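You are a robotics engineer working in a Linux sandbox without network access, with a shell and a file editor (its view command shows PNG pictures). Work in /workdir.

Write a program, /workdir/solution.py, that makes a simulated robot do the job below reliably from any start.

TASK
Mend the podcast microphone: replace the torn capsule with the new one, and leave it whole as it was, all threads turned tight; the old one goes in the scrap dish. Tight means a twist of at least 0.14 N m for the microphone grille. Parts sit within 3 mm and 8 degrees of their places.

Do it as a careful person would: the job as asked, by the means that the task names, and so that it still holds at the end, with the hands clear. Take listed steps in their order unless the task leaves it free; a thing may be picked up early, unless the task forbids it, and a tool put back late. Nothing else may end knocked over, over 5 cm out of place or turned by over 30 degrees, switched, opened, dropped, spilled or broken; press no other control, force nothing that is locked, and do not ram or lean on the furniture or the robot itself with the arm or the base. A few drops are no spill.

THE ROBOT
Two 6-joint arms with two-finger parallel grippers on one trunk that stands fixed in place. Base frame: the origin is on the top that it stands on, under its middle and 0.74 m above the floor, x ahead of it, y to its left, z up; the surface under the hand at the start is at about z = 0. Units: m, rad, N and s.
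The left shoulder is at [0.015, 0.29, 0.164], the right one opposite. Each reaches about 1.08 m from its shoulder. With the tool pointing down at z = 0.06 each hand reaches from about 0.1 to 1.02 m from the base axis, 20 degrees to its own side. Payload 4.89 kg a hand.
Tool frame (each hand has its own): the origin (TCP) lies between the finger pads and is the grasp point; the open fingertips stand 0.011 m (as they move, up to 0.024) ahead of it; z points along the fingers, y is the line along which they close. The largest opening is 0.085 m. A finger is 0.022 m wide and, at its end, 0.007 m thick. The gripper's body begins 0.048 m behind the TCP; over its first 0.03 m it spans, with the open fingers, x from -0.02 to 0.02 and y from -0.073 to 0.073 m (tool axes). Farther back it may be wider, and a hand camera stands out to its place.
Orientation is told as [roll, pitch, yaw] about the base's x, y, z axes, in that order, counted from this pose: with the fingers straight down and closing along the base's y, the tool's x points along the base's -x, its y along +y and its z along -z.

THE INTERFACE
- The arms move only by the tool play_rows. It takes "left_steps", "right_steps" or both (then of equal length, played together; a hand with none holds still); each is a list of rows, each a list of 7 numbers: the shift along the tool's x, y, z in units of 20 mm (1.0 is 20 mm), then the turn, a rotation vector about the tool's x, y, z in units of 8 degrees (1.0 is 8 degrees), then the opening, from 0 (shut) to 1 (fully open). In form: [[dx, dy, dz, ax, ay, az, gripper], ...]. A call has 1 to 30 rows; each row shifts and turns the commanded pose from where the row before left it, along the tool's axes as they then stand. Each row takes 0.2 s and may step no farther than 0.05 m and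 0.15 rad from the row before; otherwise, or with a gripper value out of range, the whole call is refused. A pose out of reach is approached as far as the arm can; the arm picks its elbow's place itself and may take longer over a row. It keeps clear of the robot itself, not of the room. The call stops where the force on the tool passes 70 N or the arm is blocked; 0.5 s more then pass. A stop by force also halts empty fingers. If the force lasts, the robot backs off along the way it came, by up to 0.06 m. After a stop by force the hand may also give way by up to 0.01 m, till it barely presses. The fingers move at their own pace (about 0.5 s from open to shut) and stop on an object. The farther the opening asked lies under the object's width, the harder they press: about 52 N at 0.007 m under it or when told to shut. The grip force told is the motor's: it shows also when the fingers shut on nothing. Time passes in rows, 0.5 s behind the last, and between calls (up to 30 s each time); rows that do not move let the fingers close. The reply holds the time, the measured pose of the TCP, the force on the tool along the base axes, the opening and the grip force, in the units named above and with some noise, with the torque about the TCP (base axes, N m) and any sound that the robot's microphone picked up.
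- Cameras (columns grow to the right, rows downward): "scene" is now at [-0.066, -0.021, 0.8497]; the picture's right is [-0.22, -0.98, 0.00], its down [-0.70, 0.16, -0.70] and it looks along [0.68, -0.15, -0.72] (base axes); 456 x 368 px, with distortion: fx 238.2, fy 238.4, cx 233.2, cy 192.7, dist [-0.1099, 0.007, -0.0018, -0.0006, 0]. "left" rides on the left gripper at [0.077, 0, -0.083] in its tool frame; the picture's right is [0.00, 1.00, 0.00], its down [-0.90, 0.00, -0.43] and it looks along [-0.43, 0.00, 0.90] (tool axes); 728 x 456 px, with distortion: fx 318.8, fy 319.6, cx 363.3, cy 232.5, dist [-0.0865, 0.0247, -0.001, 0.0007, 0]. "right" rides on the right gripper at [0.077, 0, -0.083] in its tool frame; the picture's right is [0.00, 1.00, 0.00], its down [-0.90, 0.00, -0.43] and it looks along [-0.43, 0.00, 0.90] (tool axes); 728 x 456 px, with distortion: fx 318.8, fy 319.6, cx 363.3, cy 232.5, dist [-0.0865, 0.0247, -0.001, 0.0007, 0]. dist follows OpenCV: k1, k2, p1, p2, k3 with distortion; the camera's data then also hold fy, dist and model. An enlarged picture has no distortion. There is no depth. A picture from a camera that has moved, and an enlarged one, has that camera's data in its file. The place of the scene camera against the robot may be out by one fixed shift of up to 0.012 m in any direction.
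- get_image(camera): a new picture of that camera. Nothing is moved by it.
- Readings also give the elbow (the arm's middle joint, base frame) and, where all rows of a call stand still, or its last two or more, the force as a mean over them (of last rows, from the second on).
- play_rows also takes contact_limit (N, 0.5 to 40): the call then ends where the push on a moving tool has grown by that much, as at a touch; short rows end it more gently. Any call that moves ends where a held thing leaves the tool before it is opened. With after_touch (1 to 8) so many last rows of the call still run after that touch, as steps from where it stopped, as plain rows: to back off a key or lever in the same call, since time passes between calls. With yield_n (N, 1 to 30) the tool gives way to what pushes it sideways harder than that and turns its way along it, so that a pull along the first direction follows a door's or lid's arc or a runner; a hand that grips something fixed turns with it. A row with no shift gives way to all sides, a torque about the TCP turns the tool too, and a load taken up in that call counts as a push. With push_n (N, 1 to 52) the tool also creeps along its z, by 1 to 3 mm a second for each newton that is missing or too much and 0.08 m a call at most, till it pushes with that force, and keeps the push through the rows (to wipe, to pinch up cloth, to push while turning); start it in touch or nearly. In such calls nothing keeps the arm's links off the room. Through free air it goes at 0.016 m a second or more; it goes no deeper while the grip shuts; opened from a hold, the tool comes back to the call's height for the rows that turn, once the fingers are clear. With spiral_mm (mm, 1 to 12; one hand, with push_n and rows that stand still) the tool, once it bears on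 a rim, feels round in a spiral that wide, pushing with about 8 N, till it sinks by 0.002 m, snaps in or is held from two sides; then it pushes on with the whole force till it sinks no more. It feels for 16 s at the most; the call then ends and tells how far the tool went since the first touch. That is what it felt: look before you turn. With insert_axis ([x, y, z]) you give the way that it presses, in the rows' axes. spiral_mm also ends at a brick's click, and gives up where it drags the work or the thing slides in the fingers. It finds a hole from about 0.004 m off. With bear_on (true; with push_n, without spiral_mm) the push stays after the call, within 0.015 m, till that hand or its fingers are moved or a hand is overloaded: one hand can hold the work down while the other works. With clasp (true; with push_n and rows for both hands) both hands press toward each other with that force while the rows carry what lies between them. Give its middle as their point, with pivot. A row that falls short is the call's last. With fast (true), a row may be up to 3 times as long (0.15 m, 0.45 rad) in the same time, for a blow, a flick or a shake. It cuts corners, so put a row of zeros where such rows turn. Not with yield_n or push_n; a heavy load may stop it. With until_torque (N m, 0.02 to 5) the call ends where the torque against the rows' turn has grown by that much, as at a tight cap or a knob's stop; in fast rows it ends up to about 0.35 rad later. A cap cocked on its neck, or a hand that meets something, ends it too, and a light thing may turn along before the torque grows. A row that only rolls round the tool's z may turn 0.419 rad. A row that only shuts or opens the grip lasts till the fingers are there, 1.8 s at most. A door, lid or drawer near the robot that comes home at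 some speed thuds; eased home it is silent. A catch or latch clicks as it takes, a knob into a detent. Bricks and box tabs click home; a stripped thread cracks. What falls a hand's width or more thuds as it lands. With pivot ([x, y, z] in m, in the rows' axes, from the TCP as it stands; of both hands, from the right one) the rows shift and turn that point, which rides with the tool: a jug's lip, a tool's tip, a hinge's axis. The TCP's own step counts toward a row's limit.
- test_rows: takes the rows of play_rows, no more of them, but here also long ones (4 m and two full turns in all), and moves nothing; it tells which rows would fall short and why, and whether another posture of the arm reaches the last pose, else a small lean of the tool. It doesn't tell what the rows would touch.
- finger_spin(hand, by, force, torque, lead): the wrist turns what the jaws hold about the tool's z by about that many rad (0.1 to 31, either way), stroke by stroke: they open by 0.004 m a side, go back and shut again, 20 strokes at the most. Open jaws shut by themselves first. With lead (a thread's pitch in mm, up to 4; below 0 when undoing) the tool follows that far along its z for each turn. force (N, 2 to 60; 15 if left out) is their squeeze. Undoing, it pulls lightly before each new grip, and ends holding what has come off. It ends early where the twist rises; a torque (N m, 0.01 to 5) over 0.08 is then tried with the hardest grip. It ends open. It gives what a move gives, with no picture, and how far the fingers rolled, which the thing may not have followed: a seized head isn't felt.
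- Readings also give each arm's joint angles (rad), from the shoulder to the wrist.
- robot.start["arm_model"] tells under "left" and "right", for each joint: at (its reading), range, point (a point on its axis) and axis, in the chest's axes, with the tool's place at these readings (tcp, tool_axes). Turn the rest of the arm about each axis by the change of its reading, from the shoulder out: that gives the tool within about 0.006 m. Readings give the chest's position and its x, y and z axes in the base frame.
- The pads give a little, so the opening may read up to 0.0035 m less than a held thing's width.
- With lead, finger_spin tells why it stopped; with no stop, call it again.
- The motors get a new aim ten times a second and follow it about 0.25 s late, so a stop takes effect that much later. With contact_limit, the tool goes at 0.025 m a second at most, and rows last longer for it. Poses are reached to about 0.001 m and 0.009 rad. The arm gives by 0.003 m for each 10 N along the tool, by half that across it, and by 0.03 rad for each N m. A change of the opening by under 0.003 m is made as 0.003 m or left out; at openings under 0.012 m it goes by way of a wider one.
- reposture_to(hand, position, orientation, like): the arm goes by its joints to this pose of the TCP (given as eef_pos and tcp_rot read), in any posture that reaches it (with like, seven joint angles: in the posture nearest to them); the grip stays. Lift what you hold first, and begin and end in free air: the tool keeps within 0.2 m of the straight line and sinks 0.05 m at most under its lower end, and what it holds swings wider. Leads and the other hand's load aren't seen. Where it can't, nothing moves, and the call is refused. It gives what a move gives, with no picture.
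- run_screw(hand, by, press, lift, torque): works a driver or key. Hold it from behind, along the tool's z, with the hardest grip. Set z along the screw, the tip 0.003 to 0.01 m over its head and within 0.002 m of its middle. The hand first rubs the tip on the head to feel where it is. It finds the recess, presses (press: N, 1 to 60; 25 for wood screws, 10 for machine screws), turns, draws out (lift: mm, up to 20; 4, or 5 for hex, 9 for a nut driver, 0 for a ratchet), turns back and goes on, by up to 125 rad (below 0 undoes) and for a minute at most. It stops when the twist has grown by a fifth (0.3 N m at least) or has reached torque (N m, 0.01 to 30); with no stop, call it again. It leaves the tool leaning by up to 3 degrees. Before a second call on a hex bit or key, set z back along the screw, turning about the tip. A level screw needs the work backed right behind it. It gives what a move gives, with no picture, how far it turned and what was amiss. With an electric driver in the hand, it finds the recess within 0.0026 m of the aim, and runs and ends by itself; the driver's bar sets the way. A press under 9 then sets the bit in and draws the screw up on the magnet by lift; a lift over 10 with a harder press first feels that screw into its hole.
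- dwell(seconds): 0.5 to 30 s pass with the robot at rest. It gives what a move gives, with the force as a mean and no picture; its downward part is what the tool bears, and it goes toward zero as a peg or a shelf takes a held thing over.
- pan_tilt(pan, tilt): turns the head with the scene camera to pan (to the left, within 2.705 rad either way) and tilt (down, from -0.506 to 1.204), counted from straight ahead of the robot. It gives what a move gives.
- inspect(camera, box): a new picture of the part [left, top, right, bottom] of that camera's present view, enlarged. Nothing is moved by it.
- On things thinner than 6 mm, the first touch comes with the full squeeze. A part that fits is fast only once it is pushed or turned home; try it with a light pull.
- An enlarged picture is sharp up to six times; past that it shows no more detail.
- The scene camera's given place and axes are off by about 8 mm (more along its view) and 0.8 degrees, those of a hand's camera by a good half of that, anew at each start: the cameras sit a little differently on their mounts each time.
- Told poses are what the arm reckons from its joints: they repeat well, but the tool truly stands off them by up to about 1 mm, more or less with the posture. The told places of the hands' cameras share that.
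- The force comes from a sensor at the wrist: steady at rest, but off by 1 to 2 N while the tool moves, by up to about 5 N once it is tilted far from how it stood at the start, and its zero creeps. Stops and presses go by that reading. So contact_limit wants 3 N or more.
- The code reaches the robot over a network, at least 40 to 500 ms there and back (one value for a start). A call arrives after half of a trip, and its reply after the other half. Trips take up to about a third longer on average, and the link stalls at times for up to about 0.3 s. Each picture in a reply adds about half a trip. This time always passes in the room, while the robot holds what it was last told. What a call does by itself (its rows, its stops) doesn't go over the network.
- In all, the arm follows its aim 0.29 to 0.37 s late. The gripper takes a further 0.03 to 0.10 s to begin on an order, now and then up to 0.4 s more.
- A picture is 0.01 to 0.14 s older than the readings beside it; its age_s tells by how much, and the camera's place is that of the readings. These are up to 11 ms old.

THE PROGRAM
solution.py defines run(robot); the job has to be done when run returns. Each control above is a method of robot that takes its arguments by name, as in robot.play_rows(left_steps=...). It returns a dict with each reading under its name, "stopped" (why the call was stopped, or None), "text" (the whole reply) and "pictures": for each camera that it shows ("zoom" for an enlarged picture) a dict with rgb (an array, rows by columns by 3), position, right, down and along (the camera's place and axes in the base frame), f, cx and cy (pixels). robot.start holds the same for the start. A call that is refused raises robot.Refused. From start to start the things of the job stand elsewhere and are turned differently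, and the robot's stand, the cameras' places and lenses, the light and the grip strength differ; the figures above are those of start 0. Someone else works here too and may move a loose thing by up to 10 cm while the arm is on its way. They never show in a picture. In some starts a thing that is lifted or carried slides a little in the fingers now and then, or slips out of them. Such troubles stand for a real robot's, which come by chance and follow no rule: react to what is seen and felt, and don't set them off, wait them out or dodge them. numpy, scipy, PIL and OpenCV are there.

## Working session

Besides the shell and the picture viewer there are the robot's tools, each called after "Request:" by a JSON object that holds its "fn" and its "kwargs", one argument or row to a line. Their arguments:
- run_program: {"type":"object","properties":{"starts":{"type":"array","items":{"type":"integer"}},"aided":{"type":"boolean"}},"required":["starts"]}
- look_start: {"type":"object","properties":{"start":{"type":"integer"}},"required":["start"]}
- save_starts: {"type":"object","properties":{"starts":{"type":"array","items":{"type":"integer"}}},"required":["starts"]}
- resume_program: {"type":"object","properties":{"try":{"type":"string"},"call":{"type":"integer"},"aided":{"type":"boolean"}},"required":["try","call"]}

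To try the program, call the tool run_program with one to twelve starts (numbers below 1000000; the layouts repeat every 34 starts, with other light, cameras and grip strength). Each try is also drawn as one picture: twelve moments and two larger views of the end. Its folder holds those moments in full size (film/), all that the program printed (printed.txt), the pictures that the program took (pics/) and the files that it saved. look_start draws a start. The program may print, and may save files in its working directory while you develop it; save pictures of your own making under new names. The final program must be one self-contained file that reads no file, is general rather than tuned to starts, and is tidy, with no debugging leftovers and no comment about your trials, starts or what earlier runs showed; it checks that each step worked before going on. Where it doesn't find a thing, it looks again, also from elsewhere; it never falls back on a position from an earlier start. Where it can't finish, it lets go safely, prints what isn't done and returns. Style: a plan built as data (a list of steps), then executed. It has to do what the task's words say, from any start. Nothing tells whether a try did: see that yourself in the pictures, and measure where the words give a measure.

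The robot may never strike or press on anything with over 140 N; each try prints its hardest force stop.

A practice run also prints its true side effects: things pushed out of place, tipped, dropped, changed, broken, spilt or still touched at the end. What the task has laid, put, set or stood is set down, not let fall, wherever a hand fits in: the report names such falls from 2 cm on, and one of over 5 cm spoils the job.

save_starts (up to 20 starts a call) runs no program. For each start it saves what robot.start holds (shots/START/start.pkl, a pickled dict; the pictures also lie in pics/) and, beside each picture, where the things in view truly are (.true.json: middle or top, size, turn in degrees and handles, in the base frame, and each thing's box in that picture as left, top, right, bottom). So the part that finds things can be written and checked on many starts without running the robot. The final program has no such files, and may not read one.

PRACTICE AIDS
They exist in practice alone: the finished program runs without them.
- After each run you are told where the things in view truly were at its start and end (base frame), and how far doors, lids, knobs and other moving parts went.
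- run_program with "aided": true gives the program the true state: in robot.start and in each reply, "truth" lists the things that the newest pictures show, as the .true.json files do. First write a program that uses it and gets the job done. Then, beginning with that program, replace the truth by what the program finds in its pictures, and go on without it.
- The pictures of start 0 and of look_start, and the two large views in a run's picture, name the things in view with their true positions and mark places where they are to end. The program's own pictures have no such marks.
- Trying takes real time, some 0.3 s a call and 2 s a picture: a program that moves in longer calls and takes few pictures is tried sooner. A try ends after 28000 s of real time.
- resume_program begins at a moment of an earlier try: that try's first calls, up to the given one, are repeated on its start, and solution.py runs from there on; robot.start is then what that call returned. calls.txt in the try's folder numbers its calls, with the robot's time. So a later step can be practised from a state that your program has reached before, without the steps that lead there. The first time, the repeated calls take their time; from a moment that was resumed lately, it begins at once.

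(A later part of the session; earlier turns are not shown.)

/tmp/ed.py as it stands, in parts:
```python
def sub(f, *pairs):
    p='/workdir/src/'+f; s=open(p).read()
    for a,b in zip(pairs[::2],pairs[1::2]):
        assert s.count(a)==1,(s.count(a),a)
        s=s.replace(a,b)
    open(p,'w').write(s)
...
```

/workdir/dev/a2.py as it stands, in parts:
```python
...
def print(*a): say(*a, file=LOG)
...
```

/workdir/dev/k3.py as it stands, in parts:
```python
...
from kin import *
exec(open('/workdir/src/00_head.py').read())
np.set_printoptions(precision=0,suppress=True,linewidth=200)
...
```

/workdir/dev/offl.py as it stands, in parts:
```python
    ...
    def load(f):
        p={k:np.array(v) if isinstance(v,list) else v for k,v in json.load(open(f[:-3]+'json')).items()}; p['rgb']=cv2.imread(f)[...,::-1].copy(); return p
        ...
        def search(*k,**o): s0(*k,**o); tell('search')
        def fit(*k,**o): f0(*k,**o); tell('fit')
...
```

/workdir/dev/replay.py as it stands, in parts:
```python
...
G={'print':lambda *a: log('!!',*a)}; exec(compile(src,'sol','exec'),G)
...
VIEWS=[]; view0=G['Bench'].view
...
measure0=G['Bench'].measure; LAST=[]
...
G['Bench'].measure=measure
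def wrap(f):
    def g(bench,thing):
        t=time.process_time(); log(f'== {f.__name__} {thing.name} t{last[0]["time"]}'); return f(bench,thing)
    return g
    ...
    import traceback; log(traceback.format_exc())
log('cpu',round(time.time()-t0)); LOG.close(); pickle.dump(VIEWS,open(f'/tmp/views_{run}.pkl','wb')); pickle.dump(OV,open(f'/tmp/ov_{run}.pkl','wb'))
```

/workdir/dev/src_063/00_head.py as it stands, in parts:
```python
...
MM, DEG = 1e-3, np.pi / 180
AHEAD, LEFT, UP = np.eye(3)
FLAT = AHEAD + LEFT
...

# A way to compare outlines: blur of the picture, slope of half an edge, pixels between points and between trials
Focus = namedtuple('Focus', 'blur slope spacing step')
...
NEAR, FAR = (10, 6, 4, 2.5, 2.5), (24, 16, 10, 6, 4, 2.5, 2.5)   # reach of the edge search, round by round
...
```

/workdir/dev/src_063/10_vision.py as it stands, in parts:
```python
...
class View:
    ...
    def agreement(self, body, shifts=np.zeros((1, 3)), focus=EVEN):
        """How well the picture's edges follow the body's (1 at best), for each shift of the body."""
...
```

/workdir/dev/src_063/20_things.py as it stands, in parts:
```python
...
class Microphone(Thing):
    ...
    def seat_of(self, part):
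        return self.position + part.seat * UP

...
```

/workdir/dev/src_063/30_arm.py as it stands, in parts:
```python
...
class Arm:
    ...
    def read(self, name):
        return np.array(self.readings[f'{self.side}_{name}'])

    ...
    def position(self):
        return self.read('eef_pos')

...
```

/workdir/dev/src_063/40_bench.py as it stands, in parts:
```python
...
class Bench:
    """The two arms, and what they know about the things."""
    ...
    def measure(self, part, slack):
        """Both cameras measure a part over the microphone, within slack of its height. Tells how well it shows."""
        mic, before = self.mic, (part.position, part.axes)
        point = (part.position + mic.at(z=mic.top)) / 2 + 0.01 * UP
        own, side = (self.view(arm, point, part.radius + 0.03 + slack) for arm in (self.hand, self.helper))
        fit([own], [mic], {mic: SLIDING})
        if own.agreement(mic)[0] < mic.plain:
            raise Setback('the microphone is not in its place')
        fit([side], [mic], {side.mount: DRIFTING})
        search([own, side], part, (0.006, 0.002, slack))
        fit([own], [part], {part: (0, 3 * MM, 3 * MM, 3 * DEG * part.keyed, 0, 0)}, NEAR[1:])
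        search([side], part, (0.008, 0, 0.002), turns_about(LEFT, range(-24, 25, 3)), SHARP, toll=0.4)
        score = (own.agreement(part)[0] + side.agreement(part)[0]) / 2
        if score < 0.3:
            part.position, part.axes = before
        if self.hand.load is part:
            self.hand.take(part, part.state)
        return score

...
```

```bash
cd /workdir && cat > dev/exp_meas.py <<'EOF'
"""variants of Bench.measure on the recorded views of a run -> /tmp/meas_RUN.pkl"""
import sys,re
s=open('/workdir/dev/replay.py').read()
hook='''
RES=[]
def measure(bench,part,slack):
    mic=bench.mic; p0=(part.position,part.axes); m0=(bench.helper.mount.position,bench.helper.mount.axes)
    r=measure0(bench,part,slack); own,side=LAST[-2:]; p1=(part.position,part.axes); sol=part.solids; row={}
    S,F,ta,L,D=G['search'],fit0,G['turns_about'],G['LEFT'],G['DEG']
    part.position,part.axes=p0
    S([own,side],part,(0.006,0.002,slack)); z=part.position[2]
    F([own],[part],{part:(0,3e-3,3e-3,3*D*part.keyed,0,0)},G['NEAR'][1:]); p2=(part.position,part.axes)
    for name,back,span in (('A',0,0.002),('B',0,0.004),('C',1,0.002),('D',1,0.003)):
        part.position,part.axes=p2
        if back: part.position=np.r_[part.position[:2],z]
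        S([side],part,(0.008,0,span),ta(L,range(-24,25,3)),G['SHARP'],toll=0.4)
        row[name]=np.r_[own.agreement(part)[0],side.agreement(part)[0],(part.position-mic.seat_of(part))*1e3,part.tilt/D]
    part.position,part.axes=p1
    RES.append((part.name,sys._getframe(1).f_code.co_name,slack,(p2[0][2]-z)*1e3,row)); pickle.dump(RES,open(f'/tmp/meas_{run}.pkl','wb')); return r
G['Bench'].measure=measure
'''
s=s.replace("def wrap(f):",hook+"def wrap(f):").replace("; pickle.dump(VIEWS","#")
exec(s)
EOF
(ls runs | grep -E '^(054|056|050)_' | xargs -P2 -n1 python3 dev/exp_meas.py) > /tmp/meas.out 2>&1; tail -3 /tmp/meas.out; ls /tmp/meas_*.pkl | wc -l
```

```text
Still running in the background as job /tmp/bash_jobs.1000/7403afd22c24 (pid 12217).
```

```bash
cd /workdir && ls /tmp/meas_*.pkl | wc -l; cat > /tmp/ev.py <<'EOF'
import pickle,glob,numpy as np,collections
np.set_printoptions(precision=2,suppress=True,linewidth=200)
R=[(f[10:-4],*r) for f in sorted(glob.glob('/tmp/meas_*.pkl')) for r in pickle.load(open(f,'rb'))]
g=collections.defaultdict(list)
for r in R: g[r[1],r[2],'far' if r[3]>0.02 and r[2]=='line_up' else ''].append(r)
for k,rs in sorted(g.items()):
    print(k,len(rs),'dz',np.percentile([r[4] for r in rs],[0,50,100]))
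    for v in 'ABCD':
        a=np.array([r[5][v] for r in rs]); s=a[:,:2].mean(1)
        print('    ',v,'score min/med',np.array([s.min(),np.median(s)]),'side min %.2f'%a[:,1].min(),'tilt max %.1f'%a[:,5].max(),*(['z',np.percentile(a[:,4],[0,50,100]),'x',np.percentile(a[:,2],[0,100])] if k[1]=='off_seat' else []))
EOF
python3 /tmp/ev.py
```

```text
19
('foam', 'lift_clear', '') 19 dz [-1.64  0.57  1.31]
     A score min/med [0.68 0.81] side min 0.72 tilt max 0.5
     B score min/med [0.67 0.81] side min 0.72 tilt max 0.5
     C score min/med [0.73 0.8 ] side min 0.73 tilt max 0.5
     D score min/med [0.73 0.81] side min 0.73 tilt max 0.5
('foam', 'line_up', '') 20 dz [-1.12 -0.24  0.7 ]
     A score min/med [0.72 0.86] side min 0.87 tilt max 0.4
     B score min/med [0.72 0.86] side min 0.86 tilt max 0.4
     C score min/med [0.72 0.86] side min 0.85 tilt max 0.4
     D score min/med [0.72 0.86] side min 0.86 tilt max 0.4
('foam', 'line_up', 'far') 16 dz [-3.35 -1.2   0.11]
     A score min/med [0.7  0.81] side min 0.63 tilt max 0.5
     B score min/med [0.77 0.81] side min 0.73 tilt max 0.5
     C score min/med [0.77 0.81] side min 0.73 tilt max 0.5
     D score min/med [0.77 0.81] side min 0.73 tilt max 0.5
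('foam', 'off_seat', '') 16 dz [-0.17  0.24  0.68]
     A score min/med [0.88 0.89] side min 0.88 tilt max 0.0 z [-0.19 -0.1   0.28] x [-0.6   0.64]
     B score min/med [0.89 0.89] side min 0.89 tilt max 0.0 z [-0.33 -0.03  0.29] x [-0.6   0.64]
     C score min/med [0.88 0.89] side min 0.88 tilt max 0.0 z [-0.42  0.02  0.21] x [-0.6   0.64]
     D score min/med [0.88 0.89] side min 0.88 tilt max 0.0 z [-0.42  0.02  0.21] x [-0.6   0.64]
('grille', 'lift_clear', '') 19 dz [0.01 0.97 1.37]
     A score min/med [0.52 0.65] side min 0.65 tilt max 0.3
     B score min/med [0.48 0.64] side min 0.67 tilt max 0.3
     C score min/med [0.51 0.65] side min 0.65 tilt max 0.3
     D score min/med [0.51 0.65] side min 0.65 tilt max 0.3
('grille', 'line_up', '') 16 dz [-0.36  0.53  1.5 ]
     A score min/med [0.66 0.76] side min 0.68 tilt max 0.4
     B score min/med [0.64 0.76] side min 0.66 tilt max 0.4
     C score min/med [0.66 0.75] side min 0.66 tilt max 0.4
     D score min/med [0.64 0.76] side min 0.66 tilt max 0.4
('grille', 'line_up', 'far') 23 dz [-0.26  0.49  1.42]
     A score min/med [0.24 0.75] side min 0.20 tilt max 3.1
     B score min/med [0.24 0.75] side min 0.21 tilt max 3.0
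     C score min/med [0.25 0.75] side min 0.19 tilt max 3.1
     D score min/med [0.24 0.75] side min 0.18 tilt max 3.1
('grille', 'off_seat', '') 16 dz [-0.34  0.71  1.51]
     A score min/med [0.74 0.75] side min 0.63 tilt max 0.0 z [-0.23  0.07  1.  ] x [-0.06  0.28]
     B score min/med [0.73 0.75] side min 0.63 tilt max 0.0 z [-0.26  0.07  0.91] x [-0.06  0.28]
     C score min/med [0.74 0.75] side min 0.64 tilt max 0.0 z [-0.11 -0.04  1.03] x [-0.06  0.28]
     D score min/med [0.73 0.75] side min 0.65 tilt max 0.0 z [-0.13  0.03  1.05] x [-0.21  0.28]
('grille', 'seek', '') 1 dz [1.45 1.45 1.45]
     A score min/med [0.79 0.79] side min 0.73 tilt max 0.0
     B score min/med [0.78 0.78] side min 0.71 tilt max 0.0
     C score min/med [0.79 0.79] side min 0.73 tilt max 0.0
     D score min/med [0.79 0.79] side min 0.72 tilt max 0.0
('new capsule', 'line_up', '') 30 dz [-0.4   0.09  0.39]
     A score min/med [0.5 0.6] side min 0.43 tilt max 3.4
     B score min/med [0.5 0.6] side min 0.43 tilt max 3.4
     C score min/med [0.5 0.6] side min 0.43 tilt max 3.4
     D score min/med [0.5 0.6] side min 0.42 tilt max 3.4
('new capsule', 'line_up', 'far') 16 dz [-1.12  0.39  0.97]
     A score min/med [0.32 0.44] side min 0.31 tilt max 2.5
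     B score min/med [0.22 0.46] side min 0.32 tilt max 3.0
     C score min/med [0.24 0.45] side min 0.31 tilt max 3.0
     D score min/med [0.19 0.45] side min 0.31 tilt max 3.6
('new capsule', 'off_seat', '') 19 dz [-1.72 -0.78  0.26]
     A score min/med [0.55 0.61] side min 0.58 tilt max 3.1 z [-0.1   0.53  0.72] x [-2.02  0.34]
     B score min/med [0.55 0.6 ] side min 0.58 tilt max 3.1 z [-0.09  0.43  0.72] x [-2.02  0.34]
     C score min/med [0.55 0.6 ] side min 0.58 tilt max 3.1 z [0.22 0.57 0.69] x [-2.02  0.34]
     D score min/med [0.59 0.61] side min 0.58 tilt max 1.9 z [0.1  0.54 0.72] x [-0.12  0.34]
('new capsule', 'seek', '') 1 dz [-1.15 -1.15 -1.15]
     A score min/med [0.54 0.54] side min 0.63 tilt max 3.2
     B score min/med [0.54 0.54] side min 0.63 tilt max 3.2
     C score min/med [0.54 0.54] side min 0.63 tilt max 3.2
     D score min/med [0.54 0.54] side min 0.63 tilt max 3.2
('pop screen', 'lift_clear', '') 19 dz [-0.71 -0.27  0.22]
     A score min/med [0.83 0.87] side min 0.90 tilt max 0.6
     B score min/med [0.83 0.87] side min 0.90 tilt max 0.6
     C score min/med [0.83 0.87] side min 0.89 tilt max 0.6
     D score min/med [0.84 0.86] side min 0.90 tilt max 0.6
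('pop screen', 'line_up', '') 18 dz [-0.42 -0.17  0.15]
     A score min/med [0.84 0.88] side min 0.90 tilt max 0.3
     B score min/med [0.84 0.88] side min 0.90 tilt max 0.3
     C score min/med [0.84 0.88] side min 0.88 tilt max 0.3
     D score min/med [0.84 0.87] side min 0.88 tilt max 0.3
('pop screen', 'line_up', 'far') 18 dz [-0.75 -0.08  0.55]
     A score min/med [0.79 0.83] side min 0.81 tilt max 0.5
     B score min/med [0.79 0.83] side min 0.81 tilt max 0.5
     C score min/med [0.78 0.83] side min 0.81 tilt max 0.5
     D score min/med [0.78 0.83] side min 0.81 tilt max 0.5
('pop screen', 'off_seat', '') 17 dz [-0.28  0.49  1.21]
     A score min/med [0.84 0.86] side min 0.88 tilt max 0.0 z [-0.21 -0.01  0.16] x [-0.65  0.65]
     B score min/med [0.84 0.86] side min 0.88 tilt max 0.0 z [-0.22 -0.01  0.25] x [-0.65  0.65]
     C score min/med [0.84 0.86] side min 0.88 tilt max 0.0 z [-0.21 -0.01  0.14] x [-0.65  0.65]
     D score min/med [0.83 0.86] side min 0.88 tilt max 0.0 z [-0.21  0.01  0.27] x [-0.65  0.65]
```

```bash
cd /workdir && cat >> /tmp/ev.py <<'EOF'
print('----')
for k in (('new capsule','line_up','far'),('grille','line_up','far'),('foam','line_up','far')):
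    for r in g[k]:
        if k[0]=='new capsule' or r[5]['A'][:2].mean()<0.72: print(r[0],k[0],'slack %.3f dz %.1f'%(r[3],r[4]),'A',r[5]['A'],'C',r[5]['C'])
EOF
python3 /tmp/ev.py | sed -n '/^----/,$p'; grep -l 'capsule does not show' runs/0[456]*/printed.txt; grep -A3 '== plug_in' /tmp/log_054_start54.txt | head -1; grep 'measure.*new capsule' /tmp/log_05[046]*.txt | cut -c1-150 | head -30
```

```text
----
050_start81 new capsule slack 0.037 dz 0.2 A [ 0.56  0.45 -0.69 -1.06 49.93  1.96] C [ 0.59  0.47 -0.69 -1.06 50.06  1.96]
050_start93 new capsule slack 0.037 dz -0.2 A [ 0.58  0.53 -0.2   0.79 48.24  0.58] C [ 0.59  0.54 -0.2   0.79 48.41  0.58]
050_start94 new capsule slack 0.037 dz 0.2 A [ 0.6   0.51 -0.47 -1.05 49.44  1.06] C [ 0.59  0.5  -0.85 -1.05 49.59  1.06]
050_start95 new capsule slack 0.037 dz 0.4 A [ 0.5   0.46 -1.55 -0.5  48.85  0.28] C [ 0.5   0.49 -1.37 -0.5  48.83  0.28]
050_start96 new capsule slack 0.037 dz 0.5 A [ 0.58  0.51 -0.2  -0.49 48.88  0.39] C [ 0.57  0.49 -0.95 -0.49 48.77  3.03]
050_start97 new capsule slack 0.037 dz 0.4 A [ 0.6   0.47 -0.28  0.5  48.63  0.1 ] C [ 0.59  0.48 -0.28  0.5  48.6   0.1 ]
050_start98 new capsule slack 0.037 dz 0.5 A [ 0.57  0.44 -1.03 -0.08 49.    0.5 ] C [ 0.55  0.43 -1.03 -0.08 48.84  0.5 ]
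050_start99 new capsule slack 0.037 dz -0.4 A [ 0.58  0.46  0.25  0.21 48.7   0.36] C [ 0.58  0.45  0.25  0.21 48.78  0.36]
050_start99 new capsule slack 0.037 dz -1.1 A [ 0.42  0.36  1.27  2.33 49.37  1.27] C [ 0.42  0.36  1.27  2.33 49.4   1.27]
050_start99 new capsule slack 0.037 dz 0.1 A [ 0.34  0.37 -1.29 -0.16 52.    1.07] C [ 0.17  0.31 -1.29 -0.16 50.09  1.07]
050_start99 new capsule slack 0.037 dz 0.3 A [ 0.33  0.37 -0.03 -0.06 47.34  0.69] C [ 0.33  0.39 -0.03 -0.06 47.44  0.69]
050_start99 new capsule slack 0.037 dz 0.6 A [ 0.33  0.31  0.61  0.11 49.35  0.61] C [ 0.32  0.33  0.61  0.11 49.11  0.61]
050_start99 new capsule slack 0.037 dz 0.9 A [ 0.32  0.36  0.13  0.52 48.48  0.22] C [ 0.32  0.36  0.13  0.52 48.67  0.22]
050_start99 new capsule slack 0.037 dz 1.0 A [ 0.3   0.34  0.18  0.99 49.47  1.21] C [ 0.3   0.33  0.18  0.99 49.59  1.21]
050_start99 new capsule slack 0.037 dz 0.6 A [ 0.3   0.39  0.24  1.15 48.66  1.59] C [ 0.33  0.37  0.24  1.15 48.8   1.59]
050_start99 new capsule slack 0.037 dz 0.5 A [ 0.32  0.47 -0.96  1.68 44.04  2.5 ] C [ 0.34  0.48 -0.96  1.68 44.28  2.5 ]
050_start95 grille slack 0.037 dz 0.3 A [ 0.7   0.7  -0.66  0.08 97.57  0.06] C [ 0.67  0.73 -0.66  0.08 97.25  0.06]
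050_start99 grille slack 0.037 dz 0.7 A [ 0.21  0.28 -3.65 -0.23 96.91  3.14] C [ 0.22  0.28 -3.65 -0.23 97.06  3.14]
050_start99 grille slack 0.037 dz 0.8 A [ 0.56  0.21  0.07  0.13 97.74  0.31] C [ 0.54  0.21  0.07  0.13 97.37  0.31]
050_start99 grille slack 0.037 dz 0.6 A [ 0.55  0.23 -2.55 -0.51 97.12  0.11] C [ 0.25  0.28 -5.85 -0.51 97.06  3.  ]
050_start99 grille slack 0.037 dz 0.5 A [ 0.54  0.2  -0.89 -0.51 97.01  0.11] C [ 0.55  0.19 -0.89 -0.51 96.97  0.11]
050_start99 grille slack 0.037 dz 0.8 A [ 0.63  0.23  0.17 -0.59 97.04  0.11] C [ 0.63  0.21  0.17 -0.59 96.66  0.11]
050_start99 grille slack 0.037 dz 0.6 A [ 0.59  0.23 -1.08 -0.42 97.05  0.4 ] C [ 0.61  0.23 -0.62 -0.42 96.87  0.4 ]
050_start99 grille slack 0.037 dz -0.3 A [ 0.64  0.35  1.41 -0.32 92.67  0.23] C [ 0.62  0.33  1.41 -0.32 92.49  0.23]
054_start81 grille slack 0.037 dz 0.1 A [ 0.66  0.73 -0.15  1.08 97.21  0.13] C [ 0.72  0.73 -0.15  1.08 97.52  0.13]
054_start37 foam slack 0.037 dz -3.3 A [ 0.77  0.63  1.08 -0.4  87.83  0.13] C [ 0.81  0.82  1.08 -0.4  89.68  0.13]
runs/050_start99/printed.txt
== plug_in new capsule t290.3
```

```bash
cd /workdir && python3 - <<'EOF'
exec(open('dev/ed.py').read())
sub('40_bench.py','''        fit([own], [part], {part: (0, 3 * MM, 3 * MM, 3 * DEG * part.keyed, 0, 0)}, NEAR[1:])
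        search([side], part, (0.008, 0, 0.002), turns_about''','''        height = part.position[2]
        fit([own], [part], {part: (0, 3 * MM, 3 * MM, 3 * DEG * part.keyed, 0, 0)}, NEAR[1:])
        part.position = part.position * FLAT + height * UP        # the view from above tells the height poorly
        search([side], part, (0.008, 0, 0.003), turns_about''')
sub('00_head.py','pixels between points and between trials','pixels between points and between shifts')
EOF
timeout 400 python3 dev/offl.py | grep '^('; dev/build.sh; awk 'length>120' solution.py | wc -l; cp -r src dev/src_066; timeout 150 python3 dev/fake.py 2>&1 | tail -2
```

```text
('064_start1025', '412', '415', '416') [593.1 -16.3  10. ] 0.7438518220682173
('064_start1032', '395', '398', '399') [591.   36.4  10. ] 0.7220594029258798
1449 solution.py
0
Not done: take off the foam; take off the grille; take off the pop screen; scrap the torn capsule; plug in the new capsule; put on the pop screen; screw on the grille; put on the foam.
126
```

Request:
{"fn": "run_program", "kwargs": {
  "starts": [2045,2046,2047,2048,2049,2050,2051,2052,2053,2054,2055,2056]
}}

```text
start 2045: the program ran to its end; ended at 641 s after 369 calls; force stops 0; side effects: none; picture: runs/067_start2045/film.png
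truly, at the start (base frame, m): foam windscreen middle [0.59, -0.015, 0.164], turned 90.0 degrees; new capsule middle [0.62, 0.185, 0.045], turned 90.0 degrees; microphone grille middle [0.59, -0.015, 0.153], turned 90.0 degrees; scrap dish top [0.61, -0.215, 0.014], turned 90.0 degrees; podcast microphone middle [0.59, -0.015, 0.074], turned 90.0 degrees; podcast microphone tray middle [0.52, -0.015, 0.016], turned 90.0 degrees; scrap dish middle [0.61, -0.215, 0.021], turned 90.0 degrees
truly, at the end (base frame, m): foam windscreen middle [0.591, -0.015, 0.164], turned 80.0 degrees; new capsule middle [0.591, -0.015, 0.151], turned 91.0 degrees; microphone grille middle [0.591, -0.015, 0.153], turned 105.0 degrees; torn capsule middle [0.607, -0.212, 0.02], turned -139.0 degrees; scrap dish top [0.61, -0.215, 0.014], turned 90.0 degrees; podcast microphone middle [0.591, -0.015, 0.074], turned 91.0 degrees; podcast microphone tray middle [0.52, -0.015, 0.016], turned 90.0 degrees; scrap dish middle [0.61, -0.215, 0.021], turned 90.0 degrees
The microphone is mended.

start 2046: the program ran to its end; ended at 632 s after 384 calls; force stops 0; side effects: none; picture: runs/067_start2046/film.png
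truly, at the start (base frame, m): foam windscreen middle [0.59, -0.115, 0.164], turned 90.0 degrees; new capsule middle [0.62, 0.085, 0.045], turned 90.0 degrees; microphone grille middle [0.59, -0.115, 0.153], turned 90.0 degrees; scrap dish top [0.61, -0.315, 0.014], turned 90.0 degrees; microphone leaflet middle [0.194, -0.111, 0.133], turned 81.0 degrees
truly, at the end (base frame, m): foam windscreen middle [0.59, -0.115, 0.164], turned 98.0 degrees; new capsule middle [0.589, -0.116, 0.151], turned 91.0 degrees; microphone grille middle [0.589, -0.116, 0.153], turned 120.0 degrees; torn capsule middle [0.607, -0.312, 0.02], turned -150.0 degrees; scrap dish top [0.61, -0.315, 0.014], turned 90.0 degrees; podcast microphone middle [0.589, -0.116, 0.074], turned 91.0 degrees; podcast microphone tray middle [0.52, -0.115, 0.016], turned 90.0 degrees; scrap dish middle [0.61, -0.315, 0.021], turned 90.0 degrees
Setback in the step "put on the pop screen": the pop screen is not where it was.
The microphone is mended.

start 2047: the program ran to its end; ended at 640 s after 364 calls; force stops 0; side effects: none; picture: runs/067_start2047/film.png
truly, at the start (base frame, m): foam windscreen middle [0.59, 0.035, 0.164], turned 90.0 degrees; new capsule middle [0.62, 0.235, 0.045], turned 90.0 degrees; microphone grille middle [0.59, 0.035, 0.153], turned 90.0 degrees; scrap dish top [0.61, -0.165, 0.014], turned 90.0 degrees; scrap dish middle [0.61, -0.165, 0.021], turned 90.0 degrees; podcast microphone middle [0.59, 0.035, 0.074], turned 90.0 degrees
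truly, at the end (base frame, m): foam windscreen middle [0.59, 0.034, 0.164], turned 102.0 degrees; new capsule middle [0.59, 0.034, 0.151], turned 92.0 degrees; microphone grille middle [0.59, 0.034, 0.153], turned 101.0 degrees; torn capsule middle [0.608, -0.158, 0.02], turned -156.0 degrees; scrap dish top [0.61, -0.165, 0.014], turned 90.0 degrees; podcast microphone middle [0.59, 0.034, 0.074], turned 91.0 degrees; podcast microphone tray middle [0.52, 0.035, 0.016], turned 90.0 degrees; scrap dish middle [0.61, -0.165, 0.021], turned 90.0 degrees
The microphone is mended.

start 2048: the program ran to its end; ended at 694 s after 388 calls; force stops 0; side effects: none; picture: runs/067_start2048/film.png
truly, at the start (base frame, m): foam windscreen middle [0.59, -0.015, 0.164], turned 90.0 degrees; new capsule middle [0.62, 0.185, 0.045], turned 90.0 degrees; microphone grille middle [0.59, -0.015, 0.153], turned 90.0 degrees; scrap dish top [0.61, -0.215, 0.014], turned 90.0 degrees; scrap dish middle [0.61, -0.215, 0.021], turned 90.0 degrees; podcast microphone middle [0.59, -0.015, 0.074], turned 90.0 degrees
truly, at the end (base frame, m): foam windscreen middle [0.591, -0.013, 0.164], turned 92.0 degrees; new capsule middle [0.591, -0.013, 0.151], turned 92.0 degrees; microphone grille middle [0.591, -0.013, 0.153], turned 49.0 degrees; torn capsule middle [0.606, -0.209, 0.02], turned -151.0 degrees; scrap dish top [0.61, -0.215, 0.014], turned 90.0 degrees; podcast microphone middle [0.591, -0.013, 0.074], turned 92.0 degrees; podcast microphone tray middle [0.52, -0.015, 0.016], turned 90.0 degrees; scrap dish middle [0.61, -0.215, 0.021], turned 90.0 degrees
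Setback in the step "take off the grille": the grille has left the fingers.
The microphone is mended.

start 2049: the program ran to its end; ended at 571 s after 366 calls; force stops 0; side effects: none; picture: runs/067_start2049/film.png
truly, at the start (base frame, m): foam windscreen middle [0.59, -0.015, 0.164], turned 90.0 degrees; new capsule middle [0.62, 0.185, 0.045], turned 90.0 degrees; microphone grille middle [0.59, -0.015, 0.153], turned 90.0 degrees; scrap dish top [0.61, -0.215, 0.014], turned 90.0 degrees; scrap dish middle [0.61, -0.215, 0.021], turned 90.0 degrees; podcast microphone middle [0.59, -0.015, 0.074], turned 90.0 degrees; podcast microphone tray middle [0.52, -0.015, 0.016], turned 90.0 degrees
truly, at the end (base frame, m): foam windscreen middle [0.588, -0.016, 0.164], turned 98.0 degrees; new capsule middle [0.589, -0.016, 0.151], turned 92.0 degrees; microphone grille middle [0.589, -0.016, 0.153], turned 103.0 degrees; torn capsule middle [0.61, -0.195, 0.02], turned -153.0 degrees; scrap dish top [0.61, -0.215, 0.014], turned 90.0 degrees; podcast microphone middle [0.589, -0.016, 0.074], turned 92.0 degrees; podcast microphone tray middle [0.52, -0.015, 0.016], turned 90.0 degrees; scrap dish middle [0.61, -0.215, 0.021], turned 90.0 degrees
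The microphone is mended.

start 2050: the program ran to its end; ended at 590 s after 379 calls; force stops 0; side effects: none; picture: runs/067_start2050/film.png
truly, at the start (base frame, m): foam windscreen middle [0.59, -0.015, 0.164], turned 90.0 degrees; new capsule middle [0.62, 0.185, 0.045], turned 90.0 degrees; microphone grille middle [0.59, -0.015, 0.153], turned 90.0 degrees; scrap dish top [0.61, -0.215, 0.014], turned 90.0 degrees; scrap dish middle [0.61, -0.215, 0.021], turned 90.0 degrees; podcast microphone middle [0.59, -0.015, 0.074], turned 90.0 degrees
truly, at the end (base frame, m): foam windscreen middle [0.59, -0.014, 0.164], turned 87.0 degrees; new capsule middle [0.59, -0.015, 0.151], turned 91.0 degrees; microphone grille middle [0.59, -0.015, 0.153], turned 104.0 degrees; torn capsule middle [0.606, -0.209, 0.02], turned -156.0 degrees; scrap dish top [0.61, -0.215, 0.014], turned 90.0 degrees; podcast microphone middle [0.59, -0.015, 0.074], turned 91.0 degrees; podcast microphone tray middle [0.52, -0.015, 0.016], turned 90.0 degrees; scrap dish middle [0.61, -0.215, 0.021], turned 90.0 degrees
Setback in the step "put on the pop screen": the pop screen is not where it was.
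The microphone is mended.

start 2051: the program ran to its end; ended at 708 s after 365 calls; force stops 0; side effects: none; picture: runs/067_start2051/film.png
truly, at the start (base frame, m): foam windscreen middle [0.59, 0.035, 0.164], turned 90.0 degrees; new capsule middle [0.62, 0.235, 0.045], turned 90.0 degrees; microphone grille middle [0.59, 0.035, 0.153], turned 90.0 degrees; scrap dish top [0.61, -0.165, 0.014], turned 90.0 degrees; scrap dish middle [0.61, -0.165, 0.021], turned 90.0 degrees; podcast microphone middle [0.59, 0.035, 0.074], turned 90.0 degrees; podcast microphone tray middle [0.52, 0.035, 0.016], turned 90.0 degrees
truly, at the end (base frame, m): foam windscreen middle [0.591, 0.037, 0.164], turned 85.0 degrees; new capsule middle [0.591, 0.037, 0.151], turned 88.0 degrees; microphone grille middle [0.591, 0.037, 0.153], turned 106.0 degrees; torn capsule middle [0.608, -0.15, 0.02], turned -172.0 degrees; scrap dish top [0.61, -0.165, 0.014], turned 90.0 degrees; podcast microphone middle [0.591, 0.037, 0.074], turned 89.0 degrees; podcast microphone tray middle [0.52, 0.035, 0.016], turned 90.0 degrees; scrap dish middle [0.61, -0.165, 0.021], turned 90.0 degrees
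The microphone is mended.

start 2052: the program ran to its end; ended at 681 s after 367 calls; force stops 0; side effects: none; picture: runs/067_start2052/film.png
truly, at the start (base frame, m): foam windscreen middle [0.59, 0.035, 0.164], turned 90.0 degrees; new capsule middle [0.62, 0.235, 0.045], turned 90.0 degrees; microphone grille middle [0.59, 0.035, 0.153], turned 90.0 degrees; scrap dish top [0.61, -0.165, 0.014], turned 90.0 degrees; podcast microphone middle [0.59, 0.035, 0.074], turned 90.0 degrees; scrap dish middle [0.61, -0.165, 0.021], turned 90.0 degrees; podcast microphone tray middle [0.52, 0.035, 0.016], turned 90.0 degrees
truly, at the end (base frame, m): foam windscreen middle [0.592, 0.036, 0.164], turned 87.0 degrees; new capsule middle [0.592, 0.037, 0.151], turned 91.0 degrees; microphone grille middle [0.592, 0.037, 0.153], turned 109.0 degrees; torn capsule middle [0.605, -0.157, 0.02], turned -155.0 degrees; scrap dish top [0.61, -0.165, 0.014], turned 90.0 degrees; podcast microphone middle [0.592, 0.037, 0.074], turned 92.0 degrees; podcast microphone tray middle [0.52, 0.035, 0.016], turned 90.0 degrees; scrap dish middle [0.61, -0.165, 0.021], turned 90.0 degrees
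The microphone is mended.

start 2053: the program ran to its end; ended at 572 s after 359 calls; force stops 0; side effects: none; picture: runs/067_start2053/film.png
truly, at the start (base frame, m): foam windscreen middle [0.59, -0.015, 0.164], turned 90.0 degrees; new capsule middle [0.62, 0.185, 0.045], turned 90.0 degrees; microphone grille middle [0.59, -0.015, 0.153], turned 90.0 degrees; scrap dish top [0.61, -0.215, 0.014], turned 90.0 degrees; scrap dish middle [0.61, -0.215, 0.021], turned 90.0 degrees; podcast microphone middle [0.59, -0.015, 0.074], turned 90.0 degrees; podcast microphone tray middle [0.52, -0.015, 0.016], turned 90.0 degrees; microphone leaflet middle [0.204, -0.062, 0.133], turned 94.0 degrees; reel deck zero button middle [0.592, -0.675, 0.154], slid to -0.0 (shut 0.0, open 0.002)
truly, at the end (base frame, m): foam windscreen middle [0.589, -0.015, 0.164], turned 90.0 degrees; new capsule middle [0.59, -0.015, 0.151], turned 92.0 degrees; microphone grille middle [0.59, -0.015, 0.153], turned 105.0 degrees; torn capsule middle [0.605, -0.207, 0.02], turned -127.0 degrees; scrap dish top [0.61, -0.215, 0.014], turned 90.0 degrees; podcast microphone middle [0.59, -0.015, 0.074], turned 91.0 degrees; podcast microphone tray middle [0.52, -0.015, 0.016], turned 90.0 degrees; scrap dish middle [0.61, -0.215, 0.021], turned 90.0 degrees
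truly, parts that move: reel deck zero button slides from 0 (shut) to 2 (open) mm: -0 at the start, -0 to -0 on the way, -0 at the end
The microphone is mended.

start 2054: the program ran to its end; ended at 706 s after 389 calls; force stops 0; side effects: none; picture: runs/067_start2054/film.png
truly, at the start (base frame, m): foam windscreen middle [0.54, -0.065, 0.164], turned 90.0 degrees; new capsule middle [0.57, 0.135, 0.045], turned 90.0 degrees; microphone grille middle [0.54, -0.065, 0.153], turned 90.0 degrees; scrap dish top [0.56, -0.265, 0.014], turned 90.0 degrees; scrap dish middle [0.56, -0.265, 0.021], turned 90.0 degrees; podcast microphone middle [0.54, -0.065, 0.074], turned 90.0 degrees; podcast microphone tray middle [0.47, -0.065, 0.016], turned 90.0 degrees
truly, at the end (base frame, m): foam windscreen middle [0.539, -0.061, 0.164], turned 81.0 degrees; new capsule middle [0.539, -0.061, 0.151], turned 94.0 degrees; microphone grille middle [0.539, -0.061, 0.153], turned 60.0 degrees; torn capsule middle [0.555, -0.259, 0.02], turned -155.0 degrees; scrap dish top [0.56, -0.265, 0.014], turned 90.0 degrees; podcast microphone middle [0.539, -0.061, 0.074], turned 92.0 degrees; podcast microphone tray middle [0.47, -0.065, 0.016], turned 90.0 degrees; scrap dish middle [0.56, -0.265, 0.021], turned 90.0 degrees; microphone leaflet middle [0.175, -0.01, 0.133], turned 93.0 degrees
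Setback in the step "take off the grille": the grille has left the fingers.
The microphone is mended.

start 2055: the program ran to its end; ended at 595 s after 362 calls; force stops 0; side effects: none; picture: runs/067_start2055/film.png
truly, at the start (base frame, m): foam windscreen middle [0.59, -0.015, 0.164], turned 90.0 degrees; new capsule middle [0.62, 0.185, 0.045], turned 90.0 degrees; microphone grille middle [0.59, -0.015, 0.153], turned 90.0 degrees; scrap dish top [0.61, -0.215, 0.014], turned 90.0 degrees; podcast microphone middle [0.59, -0.015, 0.074], turned 90.0 degrees; podcast microphone tray middle [0.52, -0.015, 0.016], turned 90.0 degrees; scrap dish middle [0.61, -0.215, 0.021], turned 90.0 degrees
truly, at the end (base frame, m): foam windscreen middle [0.59, -0.013, 0.164], turned 102.0 degrees; new capsule middle [0.59, -0.013, 0.151], turned 92.0 degrees; microphone grille middle [0.59, -0.013, 0.153], turned 52.0 degrees; torn capsule middle [0.607, -0.207, 0.02], turned -145.0 degrees; scrap dish top [0.61, -0.215, 0.014], turned 90.0 degrees; podcast microphone middle [0.59, -0.013, 0.074], turned 91.0 degrees; podcast microphone tray middle [0.52, -0.015, 0.016], turned 90.0 degrees; scrap dish middle [0.61, -0.215, 0.021], turned 90.0 degrees
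The microphone is mended.

start 2056: the program ran to its end; ended at 587 s after 366 calls; force stops 0; side effects: none; picture: runs/067_start2056/film.png
truly, at the start (base frame, m): foam windscreen middle [0.59, -0.065, 0.164], turned 90.0 degrees; new capsule middle [0.62, 0.135, 0.045], turned 90.0 degrees; microphone grille middle [0.59, -0.065, 0.153], turned 90.0 degrees; scrap dish top [0.61, -0.265, 0.014], turned 90.0 degrees; scrap dish middle [0.61, -0.265, 0.021], turned 90.0 degrees; podcast microphone middle [0.59, -0.065, 0.074], turned 90.0 degrees; podcast microphone tray middle [0.52, -0.065, 0.016], turned 90.0 degrees; microphone leaflet middle [0.194, -0.138, 0.133], turned 89.0 degrees
truly, at the end (base frame, m): foam windscreen middle [0.594, -0.064, 0.164], turned 94.0 degrees; new capsule middle [0.593, -0.064, 0.151], turned 91.0 degrees; microphone grille middle [0.593, -0.064, 0.153], turned 117.0 degrees; torn capsule middle [0.607, -0.259, 0.02], turned -156.0 degrees; scrap dish top [0.61, -0.265, 0.014], turned 90.0 degrees; podcast microphone middle [0.593, -0.064, 0.074], turned 91.0 degrees; podcast microphone tray middle [0.52, -0.065, 0.016], turned 90.0 degrees; scrap dish middle [0.61, -0.265, 0.021], turned 90.0 degrees
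The microphone is mended.
```

Request:
{"fn": "run_program", "kwargs": {
  "starts": [2057,2058,2059,2060,2061,2062,2063,2064,2065,2066,2067]
}}

```text
start 2057: the program ran to its end; ended at 628 s after 358 calls; force stops 0; side effects: none; picture: runs/068_start2057/film.png
truly, at the start (base frame, m): foam windscreen middle [0.54, -0.065, 0.164], turned 90.0 degrees; new capsule middle [0.57, 0.135, 0.045], turned 90.0 degrees; scrap dish top [0.56, -0.265, 0.014], turned 90.0 degrees; podcast microphone middle [0.54, -0.065, 0.074], turned 90.0 degrees; podcast microphone tray middle [0.47, -0.065, 0.016], turned 90.0 degrees; scrap dish middle [0.56, -0.265, 0.021], turned 90.0 degrees; microphone leaflet middle [0.178, -0.096, 0.133], turned 86.0 degrees
truly, at the end (base frame, m): foam windscreen middle [0.543, -0.065, 0.164], turned 91.0 degrees; new capsule middle [0.543, -0.065, 0.151], turned 91.0 degrees; microphone grille middle [0.543, -0.065, 0.153], turned 43.0 degrees; torn capsule middle [0.555, -0.25, 0.02], turned -160.0 degrees; scrap dish top [0.56, -0.265, 0.014], turned 90.0 degrees; podcast microphone middle [0.543, -0.065, 0.074], turned 92.0 degrees; podcast microphone tray middle [0.47, -0.065, 0.016], turned 90.0 degrees; scrap dish middle [0.56, -0.265, 0.021], turned 90.0 degrees; microphone leaflet middle [0.178, -0.096, 0.133], turned 86.0 degrees
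The microphone is mended.

start 2058: the program ran to its end; ended at 605 s after 361 calls; force stops 0; side effects: none; picture: runs/068_start2058/film.png
truly, at the start (base frame, m): foam windscreen middle [0.59, -0.065, 0.164], turned 90.0 degrees; new capsule middle [0.62, 0.135, 0.045], turned 90.0 degrees; microphone grille middle [0.59, -0.065, 0.153], turned 90.0 degrees; scrap dish top [0.61, -0.265, 0.014], turned 90.0 degrees; scrap dish middle [0.61, -0.265, 0.021], turned 90.0 degrees; podcast microphone middle [0.59, -0.065, 0.074], turned 90.0 degrees; podcast microphone tray middle [0.52, -0.065, 0.016], turned 90.0 degrees; microphone leaflet middle [0.214, -0.07, 0.133], turned 87.0 degrees
truly, at the end (base frame, m): foam windscreen middle [0.589, -0.063, 0.164], turned 88.0 degrees; new capsule middle [0.589, -0.063, 0.151], turned 91.0 degrees; microphone grille middle [0.589, -0.063, 0.153], turned 114.0 degrees; torn capsule middle [0.612, -0.261, 0.02], turned -140.0 degrees; scrap dish top [0.61, -0.265, 0.014], turned 90.0 degrees; podcast microphone middle [0.589, -0.063, 0.074], turned 91.0 degrees; podcast microphone tray middle [0.52, -0.065, 0.016], turned 90.0 degrees; scrap dish middle [0.61, -0.265, 0.021], turned 90.0 degrees; microphone leaflet middle [0.214, -0.07, 0.133], turned 87.0 degrees
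The microphone is mended.

start 2059: the program ran to its end; ended at 568 s after 364 calls; force stops 0; side effects: none; picture: runs/068_start2059/film.png
truly, at the start (base frame, m): foam windscreen middle [0.59, -0.015, 0.164], turned 90.0 degrees; new capsule middle [0.62, 0.185, 0.045], turned 90.0 degrees; microphone grille middle [0.59, -0.015, 0.153], turned 90.0 degrees; scrap dish top [0.61, -0.215, 0.014], turned 90.0 degrees; scrap dish middle [0.61, -0.215, 0.021], turned 90.0 degrees; podcast microphone middle [0.59, -0.015, 0.074], turned 90.0 degrees; podcast microphone tray middle [0.52, -0.015, 0.016], turned 90.0 degrees; microphone leaflet middle [0.2, -0.067, 0.133], turned 88.0 degrees
truly, at the end (base frame, m): foam windscreen middle [0.59, -0.014, 0.164], turned 94.0 degrees; new capsule middle [0.59, -0.014, 0.151], turned 90.0 degrees; microphone grille middle [0.59, -0.014, 0.153], turned 104.0 degrees; torn capsule middle [0.606, -0.208, 0.02], turned -155.0 degrees; scrap dish top [0.61, -0.215, 0.014], turned 90.0 degrees; podcast microphone middle [0.59, -0.014, 0.074], turned 90.0 degrees; podcast microphone tray middle [0.52, -0.015, 0.016], turned 90.0 degrees; scrap dish middle [0.61, -0.215, 0.021], turned 90.0 degrees
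The microphone is mended.

start 2060: the program ran to its end; ended at 662 s after 359 calls; force stops 0; side effects: none; picture: runs/068_start2060/film.png
truly, at the start (base frame, m): foam windscreen middle [0.54, -0.065, 0.164], turned 90.0 degrees; new capsule middle [0.57, 0.135, 0.045], turned 90.0 degrees; microphone grille middle [0.54, -0.065, 0.153], turned 90.0 degrees; scrap dish top [0.56, -0.265, 0.014], turned 90.0 degrees; scrap dish middle [0.56, -0.265, 0.021], turned 90.0 degrees; podcast microphone middle [0.54, -0.065, 0.074], turned 90.0 degrees; podcast microphone tray middle [0.47, -0.065, 0.016], turned 90.0 degrees; microphone leaflet middle [0.181, -0.002, 0.133], turned 93.0 degrees
truly, at the end (base frame, m): foam windscreen middle [0.538, -0.065, 0.164], turned 97.0 degrees; new capsule middle [0.538, -0.065, 0.151], turned 91.0 degrees; microphone grille middle [0.538, -0.065, 0.153], turned 101.0 degrees; torn capsule middle [0.558, -0.246, 0.02], turned -130.0 degrees; scrap dish top [0.56, -0.265, 0.014], turned 90.0 degrees; podcast microphone middle [0.538, -0.065, 0.074], turned 91.0 degrees; podcast microphone tray middle [0.47, -0.065, 0.016], turned 90.0 degrees; scrap dish middle [0.56, -0.265, 0.021], turned 90.0 degrees; microphone leaflet middle [0.181, -0.002, 0.133], turned 93.0 degrees
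The microphone is mended.

start 2061: the program ran to its end; ended at 642 s after 373 calls; force stops 0; side effects: none; picture: runs/068_start2061/film.png
truly, at the start (base frame, m): foam windscreen middle [0.59, -0.015, 0.164], turned 90.0 degrees; new capsule middle [0.62, 0.185, 0.045], turned 90.0 degrees; microphone grille middle [0.59, -0.015, 0.153], turned 90.0 degrees; scrap dish top [0.61, -0.215, 0.014], turned 90.0 degrees; scrap dish middle [0.61, -0.215, 0.021], turned 90.0 degrees; podcast microphone middle [0.59, -0.015, 0.074], turned 90.0 degrees; podcast microphone tray middle [0.52, -0.015, 0.016], turned 90.0 degrees; microphone leaflet middle [0.2, 0.012, 0.133], turned 91.0 degrees
truly, at the end (base frame, m): foam windscreen middle [0.589, -0.017, 0.164], turned 89.0 degrees; new capsule middle [0.589, -0.017, 0.151], turned 91.0 degrees; microphone grille middle [0.589, -0.017, 0.153], turned 114.0 degrees; torn capsule middle [0.607, -0.207, 0.02], turned -156.0 degrees; scrap dish top [0.61, -0.215, 0.014], turned 90.0 degrees; podcast microphone middle [0.589, -0.017, 0.074], turned 91.0 degrees; podcast microphone tray middle [0.52, -0.015, 0.016], turned 90.0 degrees; scrap dish middle [0.61, -0.215, 0.021], turned 90.0 degrees
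The microphone is mended.

start 2062: the program ran to its end; ended at 723 s after 369 calls; force stops 0; side effects: none; picture: runs/068_start2062/film.png
truly, at the start (base frame, m): foam windscreen middle [0.59, -0.015, 0.164], turned 90.0 degrees; new capsule middle [0.62, 0.185, 0.045], turned 90.0 degrees; microphone grille middle [0.59, -0.015, 0.153], turned 90.0 degrees; scrap dish top [0.61, -0.215, 0.014], turned 90.0 degrees; scrap dish middle [0.61, -0.215, 0.021], turned 90.0 degrees; podcast microphone middle [0.59, -0.015, 0.074], turned 90.0 degrees; podcast microphone tray middle [0.52, -0.015, 0.016], turned 90.0 degrees
truly, at the end (base frame, m): foam windscreen middle [0.59, -0.015, 0.164], turned 101.0 degrees; new capsule middle [0.59, -0.015, 0.151], turned 90.0 degrees; microphone grille middle [0.59, -0.015, 0.153], turned 101.0 degrees; torn capsule middle [0.609, -0.207, 0.02], turned -152.0 degrees; scrap dish top [0.61, -0.215, 0.014], turned 90.0 degrees; podcast microphone middle [0.59, -0.015, 0.074], turned 92.0 degrees; podcast microphone tray middle [0.52, -0.015, 0.016], turned 90.0 degrees; scrap dish middle [0.61, -0.215, 0.021], turned 90.0 degrees
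The microphone is mended.

start 2063: the program ran to its end; ended at 593 s after 365 calls; force stops 0; side effects: none; picture: runs/068_start2063/film.png
truly, at the start (base frame, m): foam windscreen middle [0.59, -0.065, 0.164], turned 90.0 degrees; new capsule middle [0.62, 0.135, 0.045], turned 90.0 degrees; microphone grille middle [0.59, -0.065, 0.153], turned 90.0 degrees; scrap dish top [0.61, -0.265, 0.014], turned 90.0 degrees; microphone leaflet middle [0.182, -0.11, 0.133], turned 83.0 degrees; podcast microphone tray middle [0.52, -0.065, 0.016], turned 90.0 degrees; podcast microphone middle [0.59, -0.065, 0.074], turned 90.0 degrees; scrap dish middle [0.61, -0.265, 0.021], turned 90.0 degrees
truly, at the end (base frame, m): foam windscreen middle [0.588, -0.064, 0.164], turned 92.0 degrees; new capsule middle [0.588, -0.064, 0.151], turned 92.0 degrees; microphone grille middle [0.588, -0.064, 0.153], turned 115.0 degrees; torn capsule middle [0.606, -0.257, 0.02], turned -155.0 degrees; scrap dish top [0.61, -0.265, 0.014], turned 90.0 degrees; podcast microphone middle [0.588, -0.064, 0.074], turned 92.0 degrees; podcast microphone tray middle [0.52, -0.065, 0.016], turned 90.0 degrees; scrap dish middle [0.61, -0.265, 0.021], turned 90.0 degrees
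The microphone is mended.

start 2064: the program ran to its end; ended at 672 s after 363 calls; force stops 0; side effects: none; picture: runs/068_start2064/film.png
truly, at the start (base frame, m): foam windscreen middle [0.54, -0.065, 0.164], turned 90.0 degrees; new capsule middle [0.57, 0.135, 0.045], turned 90.0 degrees; microphone grille middle [0.54, -0.065, 0.153], turned 90.0 degrees; scrap dish top [0.56, -0.265, 0.014], turned 90.0 degrees; scrap dish middle [0.56, -0.265, 0.021], turned 90.0 degrees; podcast microphone middle [0.54, -0.065, 0.074], turned 90.0 degrees; podcast microphone tray middle [0.47, -0.065, 0.016], turned 90.0 degrees
truly, at the end (base frame, m): foam windscreen middle [0.544, -0.064, 0.164], turned 85.0 degrees; new capsule middle [0.544, -0.065, 0.151], turned 91.0 degrees; microphone grille middle [0.544, -0.065, 0.153], turned 106.0 degrees; torn capsule middle [0.561, -0.258, 0.02], turned -153.0 degrees; scrap dish top [0.56, -0.265, 0.014], turned 90.0 degrees; podcast microphone middle [0.544, -0.065, 0.074], turned 91.0 degrees; podcast microphone tray middle [0.47, -0.065, 0.016], turned 90.0 degrees; scrap dish middle [0.56, -0.265, 0.021], turned 90.0 degrees; microphone leaflet middle [0.184, 0.019, 0.133], turned 91.0 degrees
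The microphone is mended.

start 2065: the program ran to its end; ended at 547 s after 353 calls; force stops 0; side effects: none; picture: runs/068_start2065/film.png
truly, at the start (base frame, m): foam windscreen middle [0.59, 0.035, 0.164], turned 90.0 degrees; new capsule middle [0.62, 0.235, 0.045], turned 90.0 degrees; microphone grille middle [0.59, 0.035, 0.153], turned 90.0 degrees; scrap dish top [0.61, -0.165, 0.014], turned 90.0 degrees; scrap dish middle [0.61, -0.165, 0.021], turned 90.0 degrees; podcast microphone middle [0.59, 0.035, 0.074], turned 90.0 degrees; podcast microphone tray middle [0.52, 0.035, 0.016], turned 90.0 degrees
truly, at the end (base frame, m): foam windscreen middle [0.593, 0.037, 0.164], turned 102.0 degrees; new capsule middle [0.592, 0.037, 0.151], turned 93.0 degrees; microphone grille middle [0.592, 0.037, 0.153], turned 102.0 degrees; torn capsule middle [0.605, -0.156, 0.02], turned -155.0 degrees; scrap dish top [0.61, -0.165, 0.014], turned 90.0 degrees; podcast microphone middle [0.592, 0.037, 0.074], turned 91.0 degrees; podcast microphone tray middle [0.52, 0.035, 0.016], turned 90.0 degrees; scrap dish middle [0.61, -0.165, 0.021], turned 90.0 degrees
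The microphone is mended.

start 2066: the program ran to its end; ended at 700 s after 358 calls; force stops 0; side effects: none; picture: runs/068_start2066/film.png
truly, at the start (base frame, m): foam windscreen middle [0.59, -0.015, 0.164], turned 90.0 degrees; new capsule middle [0.62, 0.185, 0.045], turned 90.0 degrees; microphone grille middle [0.59, -0.015, 0.153], turned 90.0 degrees; scrap dish top [0.61, -0.215, 0.014], turned 90.0 degrees; scrap dish middle [0.61, -0.215, 0.021], turned 90.0 degrees; podcast microphone middle [0.59, -0.015, 0.074], turned 90.0 degrees; microphone leaflet middle [0.217, -0.106, 0.133], turned 93.0 degrees
truly, at the end (base frame, m): foam windscreen middle [0.587, -0.016, 0.164], turned 78.0 degrees; new capsule middle [0.587, -0.016, 0.151], turned 91.0 degrees; microphone grille middle [0.587, -0.016, 0.153], turned 104.0 degrees; torn capsule middle [0.609, -0.21, 0.02], turned -154.0 degrees; scrap dish top [0.61, -0.215, 0.014], turned 90.0 degrees; podcast microphone middle [0.587, -0.016, 0.074], turned 91.0 degrees; podcast microphone tray middle [0.52, -0.015, 0.016], turned 90.0 degrees; scrap dish middle [0.61, -0.215, 0.021], turned 90.0 degrees
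The microphone is mended.

start 2067: the program ran to its end; ended at 642 s after 362 calls; force stops 0; side effects: none; picture: runs/068_start2067/film.png
truly, at the start (base frame, m): foam windscreen middle [0.59, -0.115, 0.164], turned 90.0 degrees; new capsule middle [0.62, 0.085, 0.045], turned 90.0 degrees; microphone grille middle [0.59, -0.115, 0.153], turned 90.0 degrees; scrap dish top [0.61, -0.315, 0.014], turned 90.0 degrees; scrap dish middle [0.61, -0.315, 0.021], turned 90.0 degrees; podcast microphone middle [0.59, -0.115, 0.074], turned 90.0 degrees; microphone leaflet middle [0.197, -0.125, 0.133], turned 99.0 degrees; podcast microphone tray middle [0.52, -0.115, 0.016], turned 90.0 degrees
truly, at the end (base frame, m): foam windscreen middle [0.596, -0.112, 0.164], turned 102.0 degrees; new capsule middle [0.597, -0.113, 0.151], turned 87.0 degrees; microphone grille middle [0.597, -0.113, 0.153], turned 101.0 degrees; torn capsule middle [0.607, -0.311, 0.02], turned -136.0 degrees; scrap dish top [0.61, -0.315, 0.014], turned 90.0 degrees; podcast microphone middle [0.597, -0.113, 0.074], turned 87.0 degrees; podcast microphone tray middle [0.52, -0.115, 0.016], turned 90.0 degrees; scrap dish middle [0.61, -0.315, 0.021], turned 90.0 degrees
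The microphone is mended.
```

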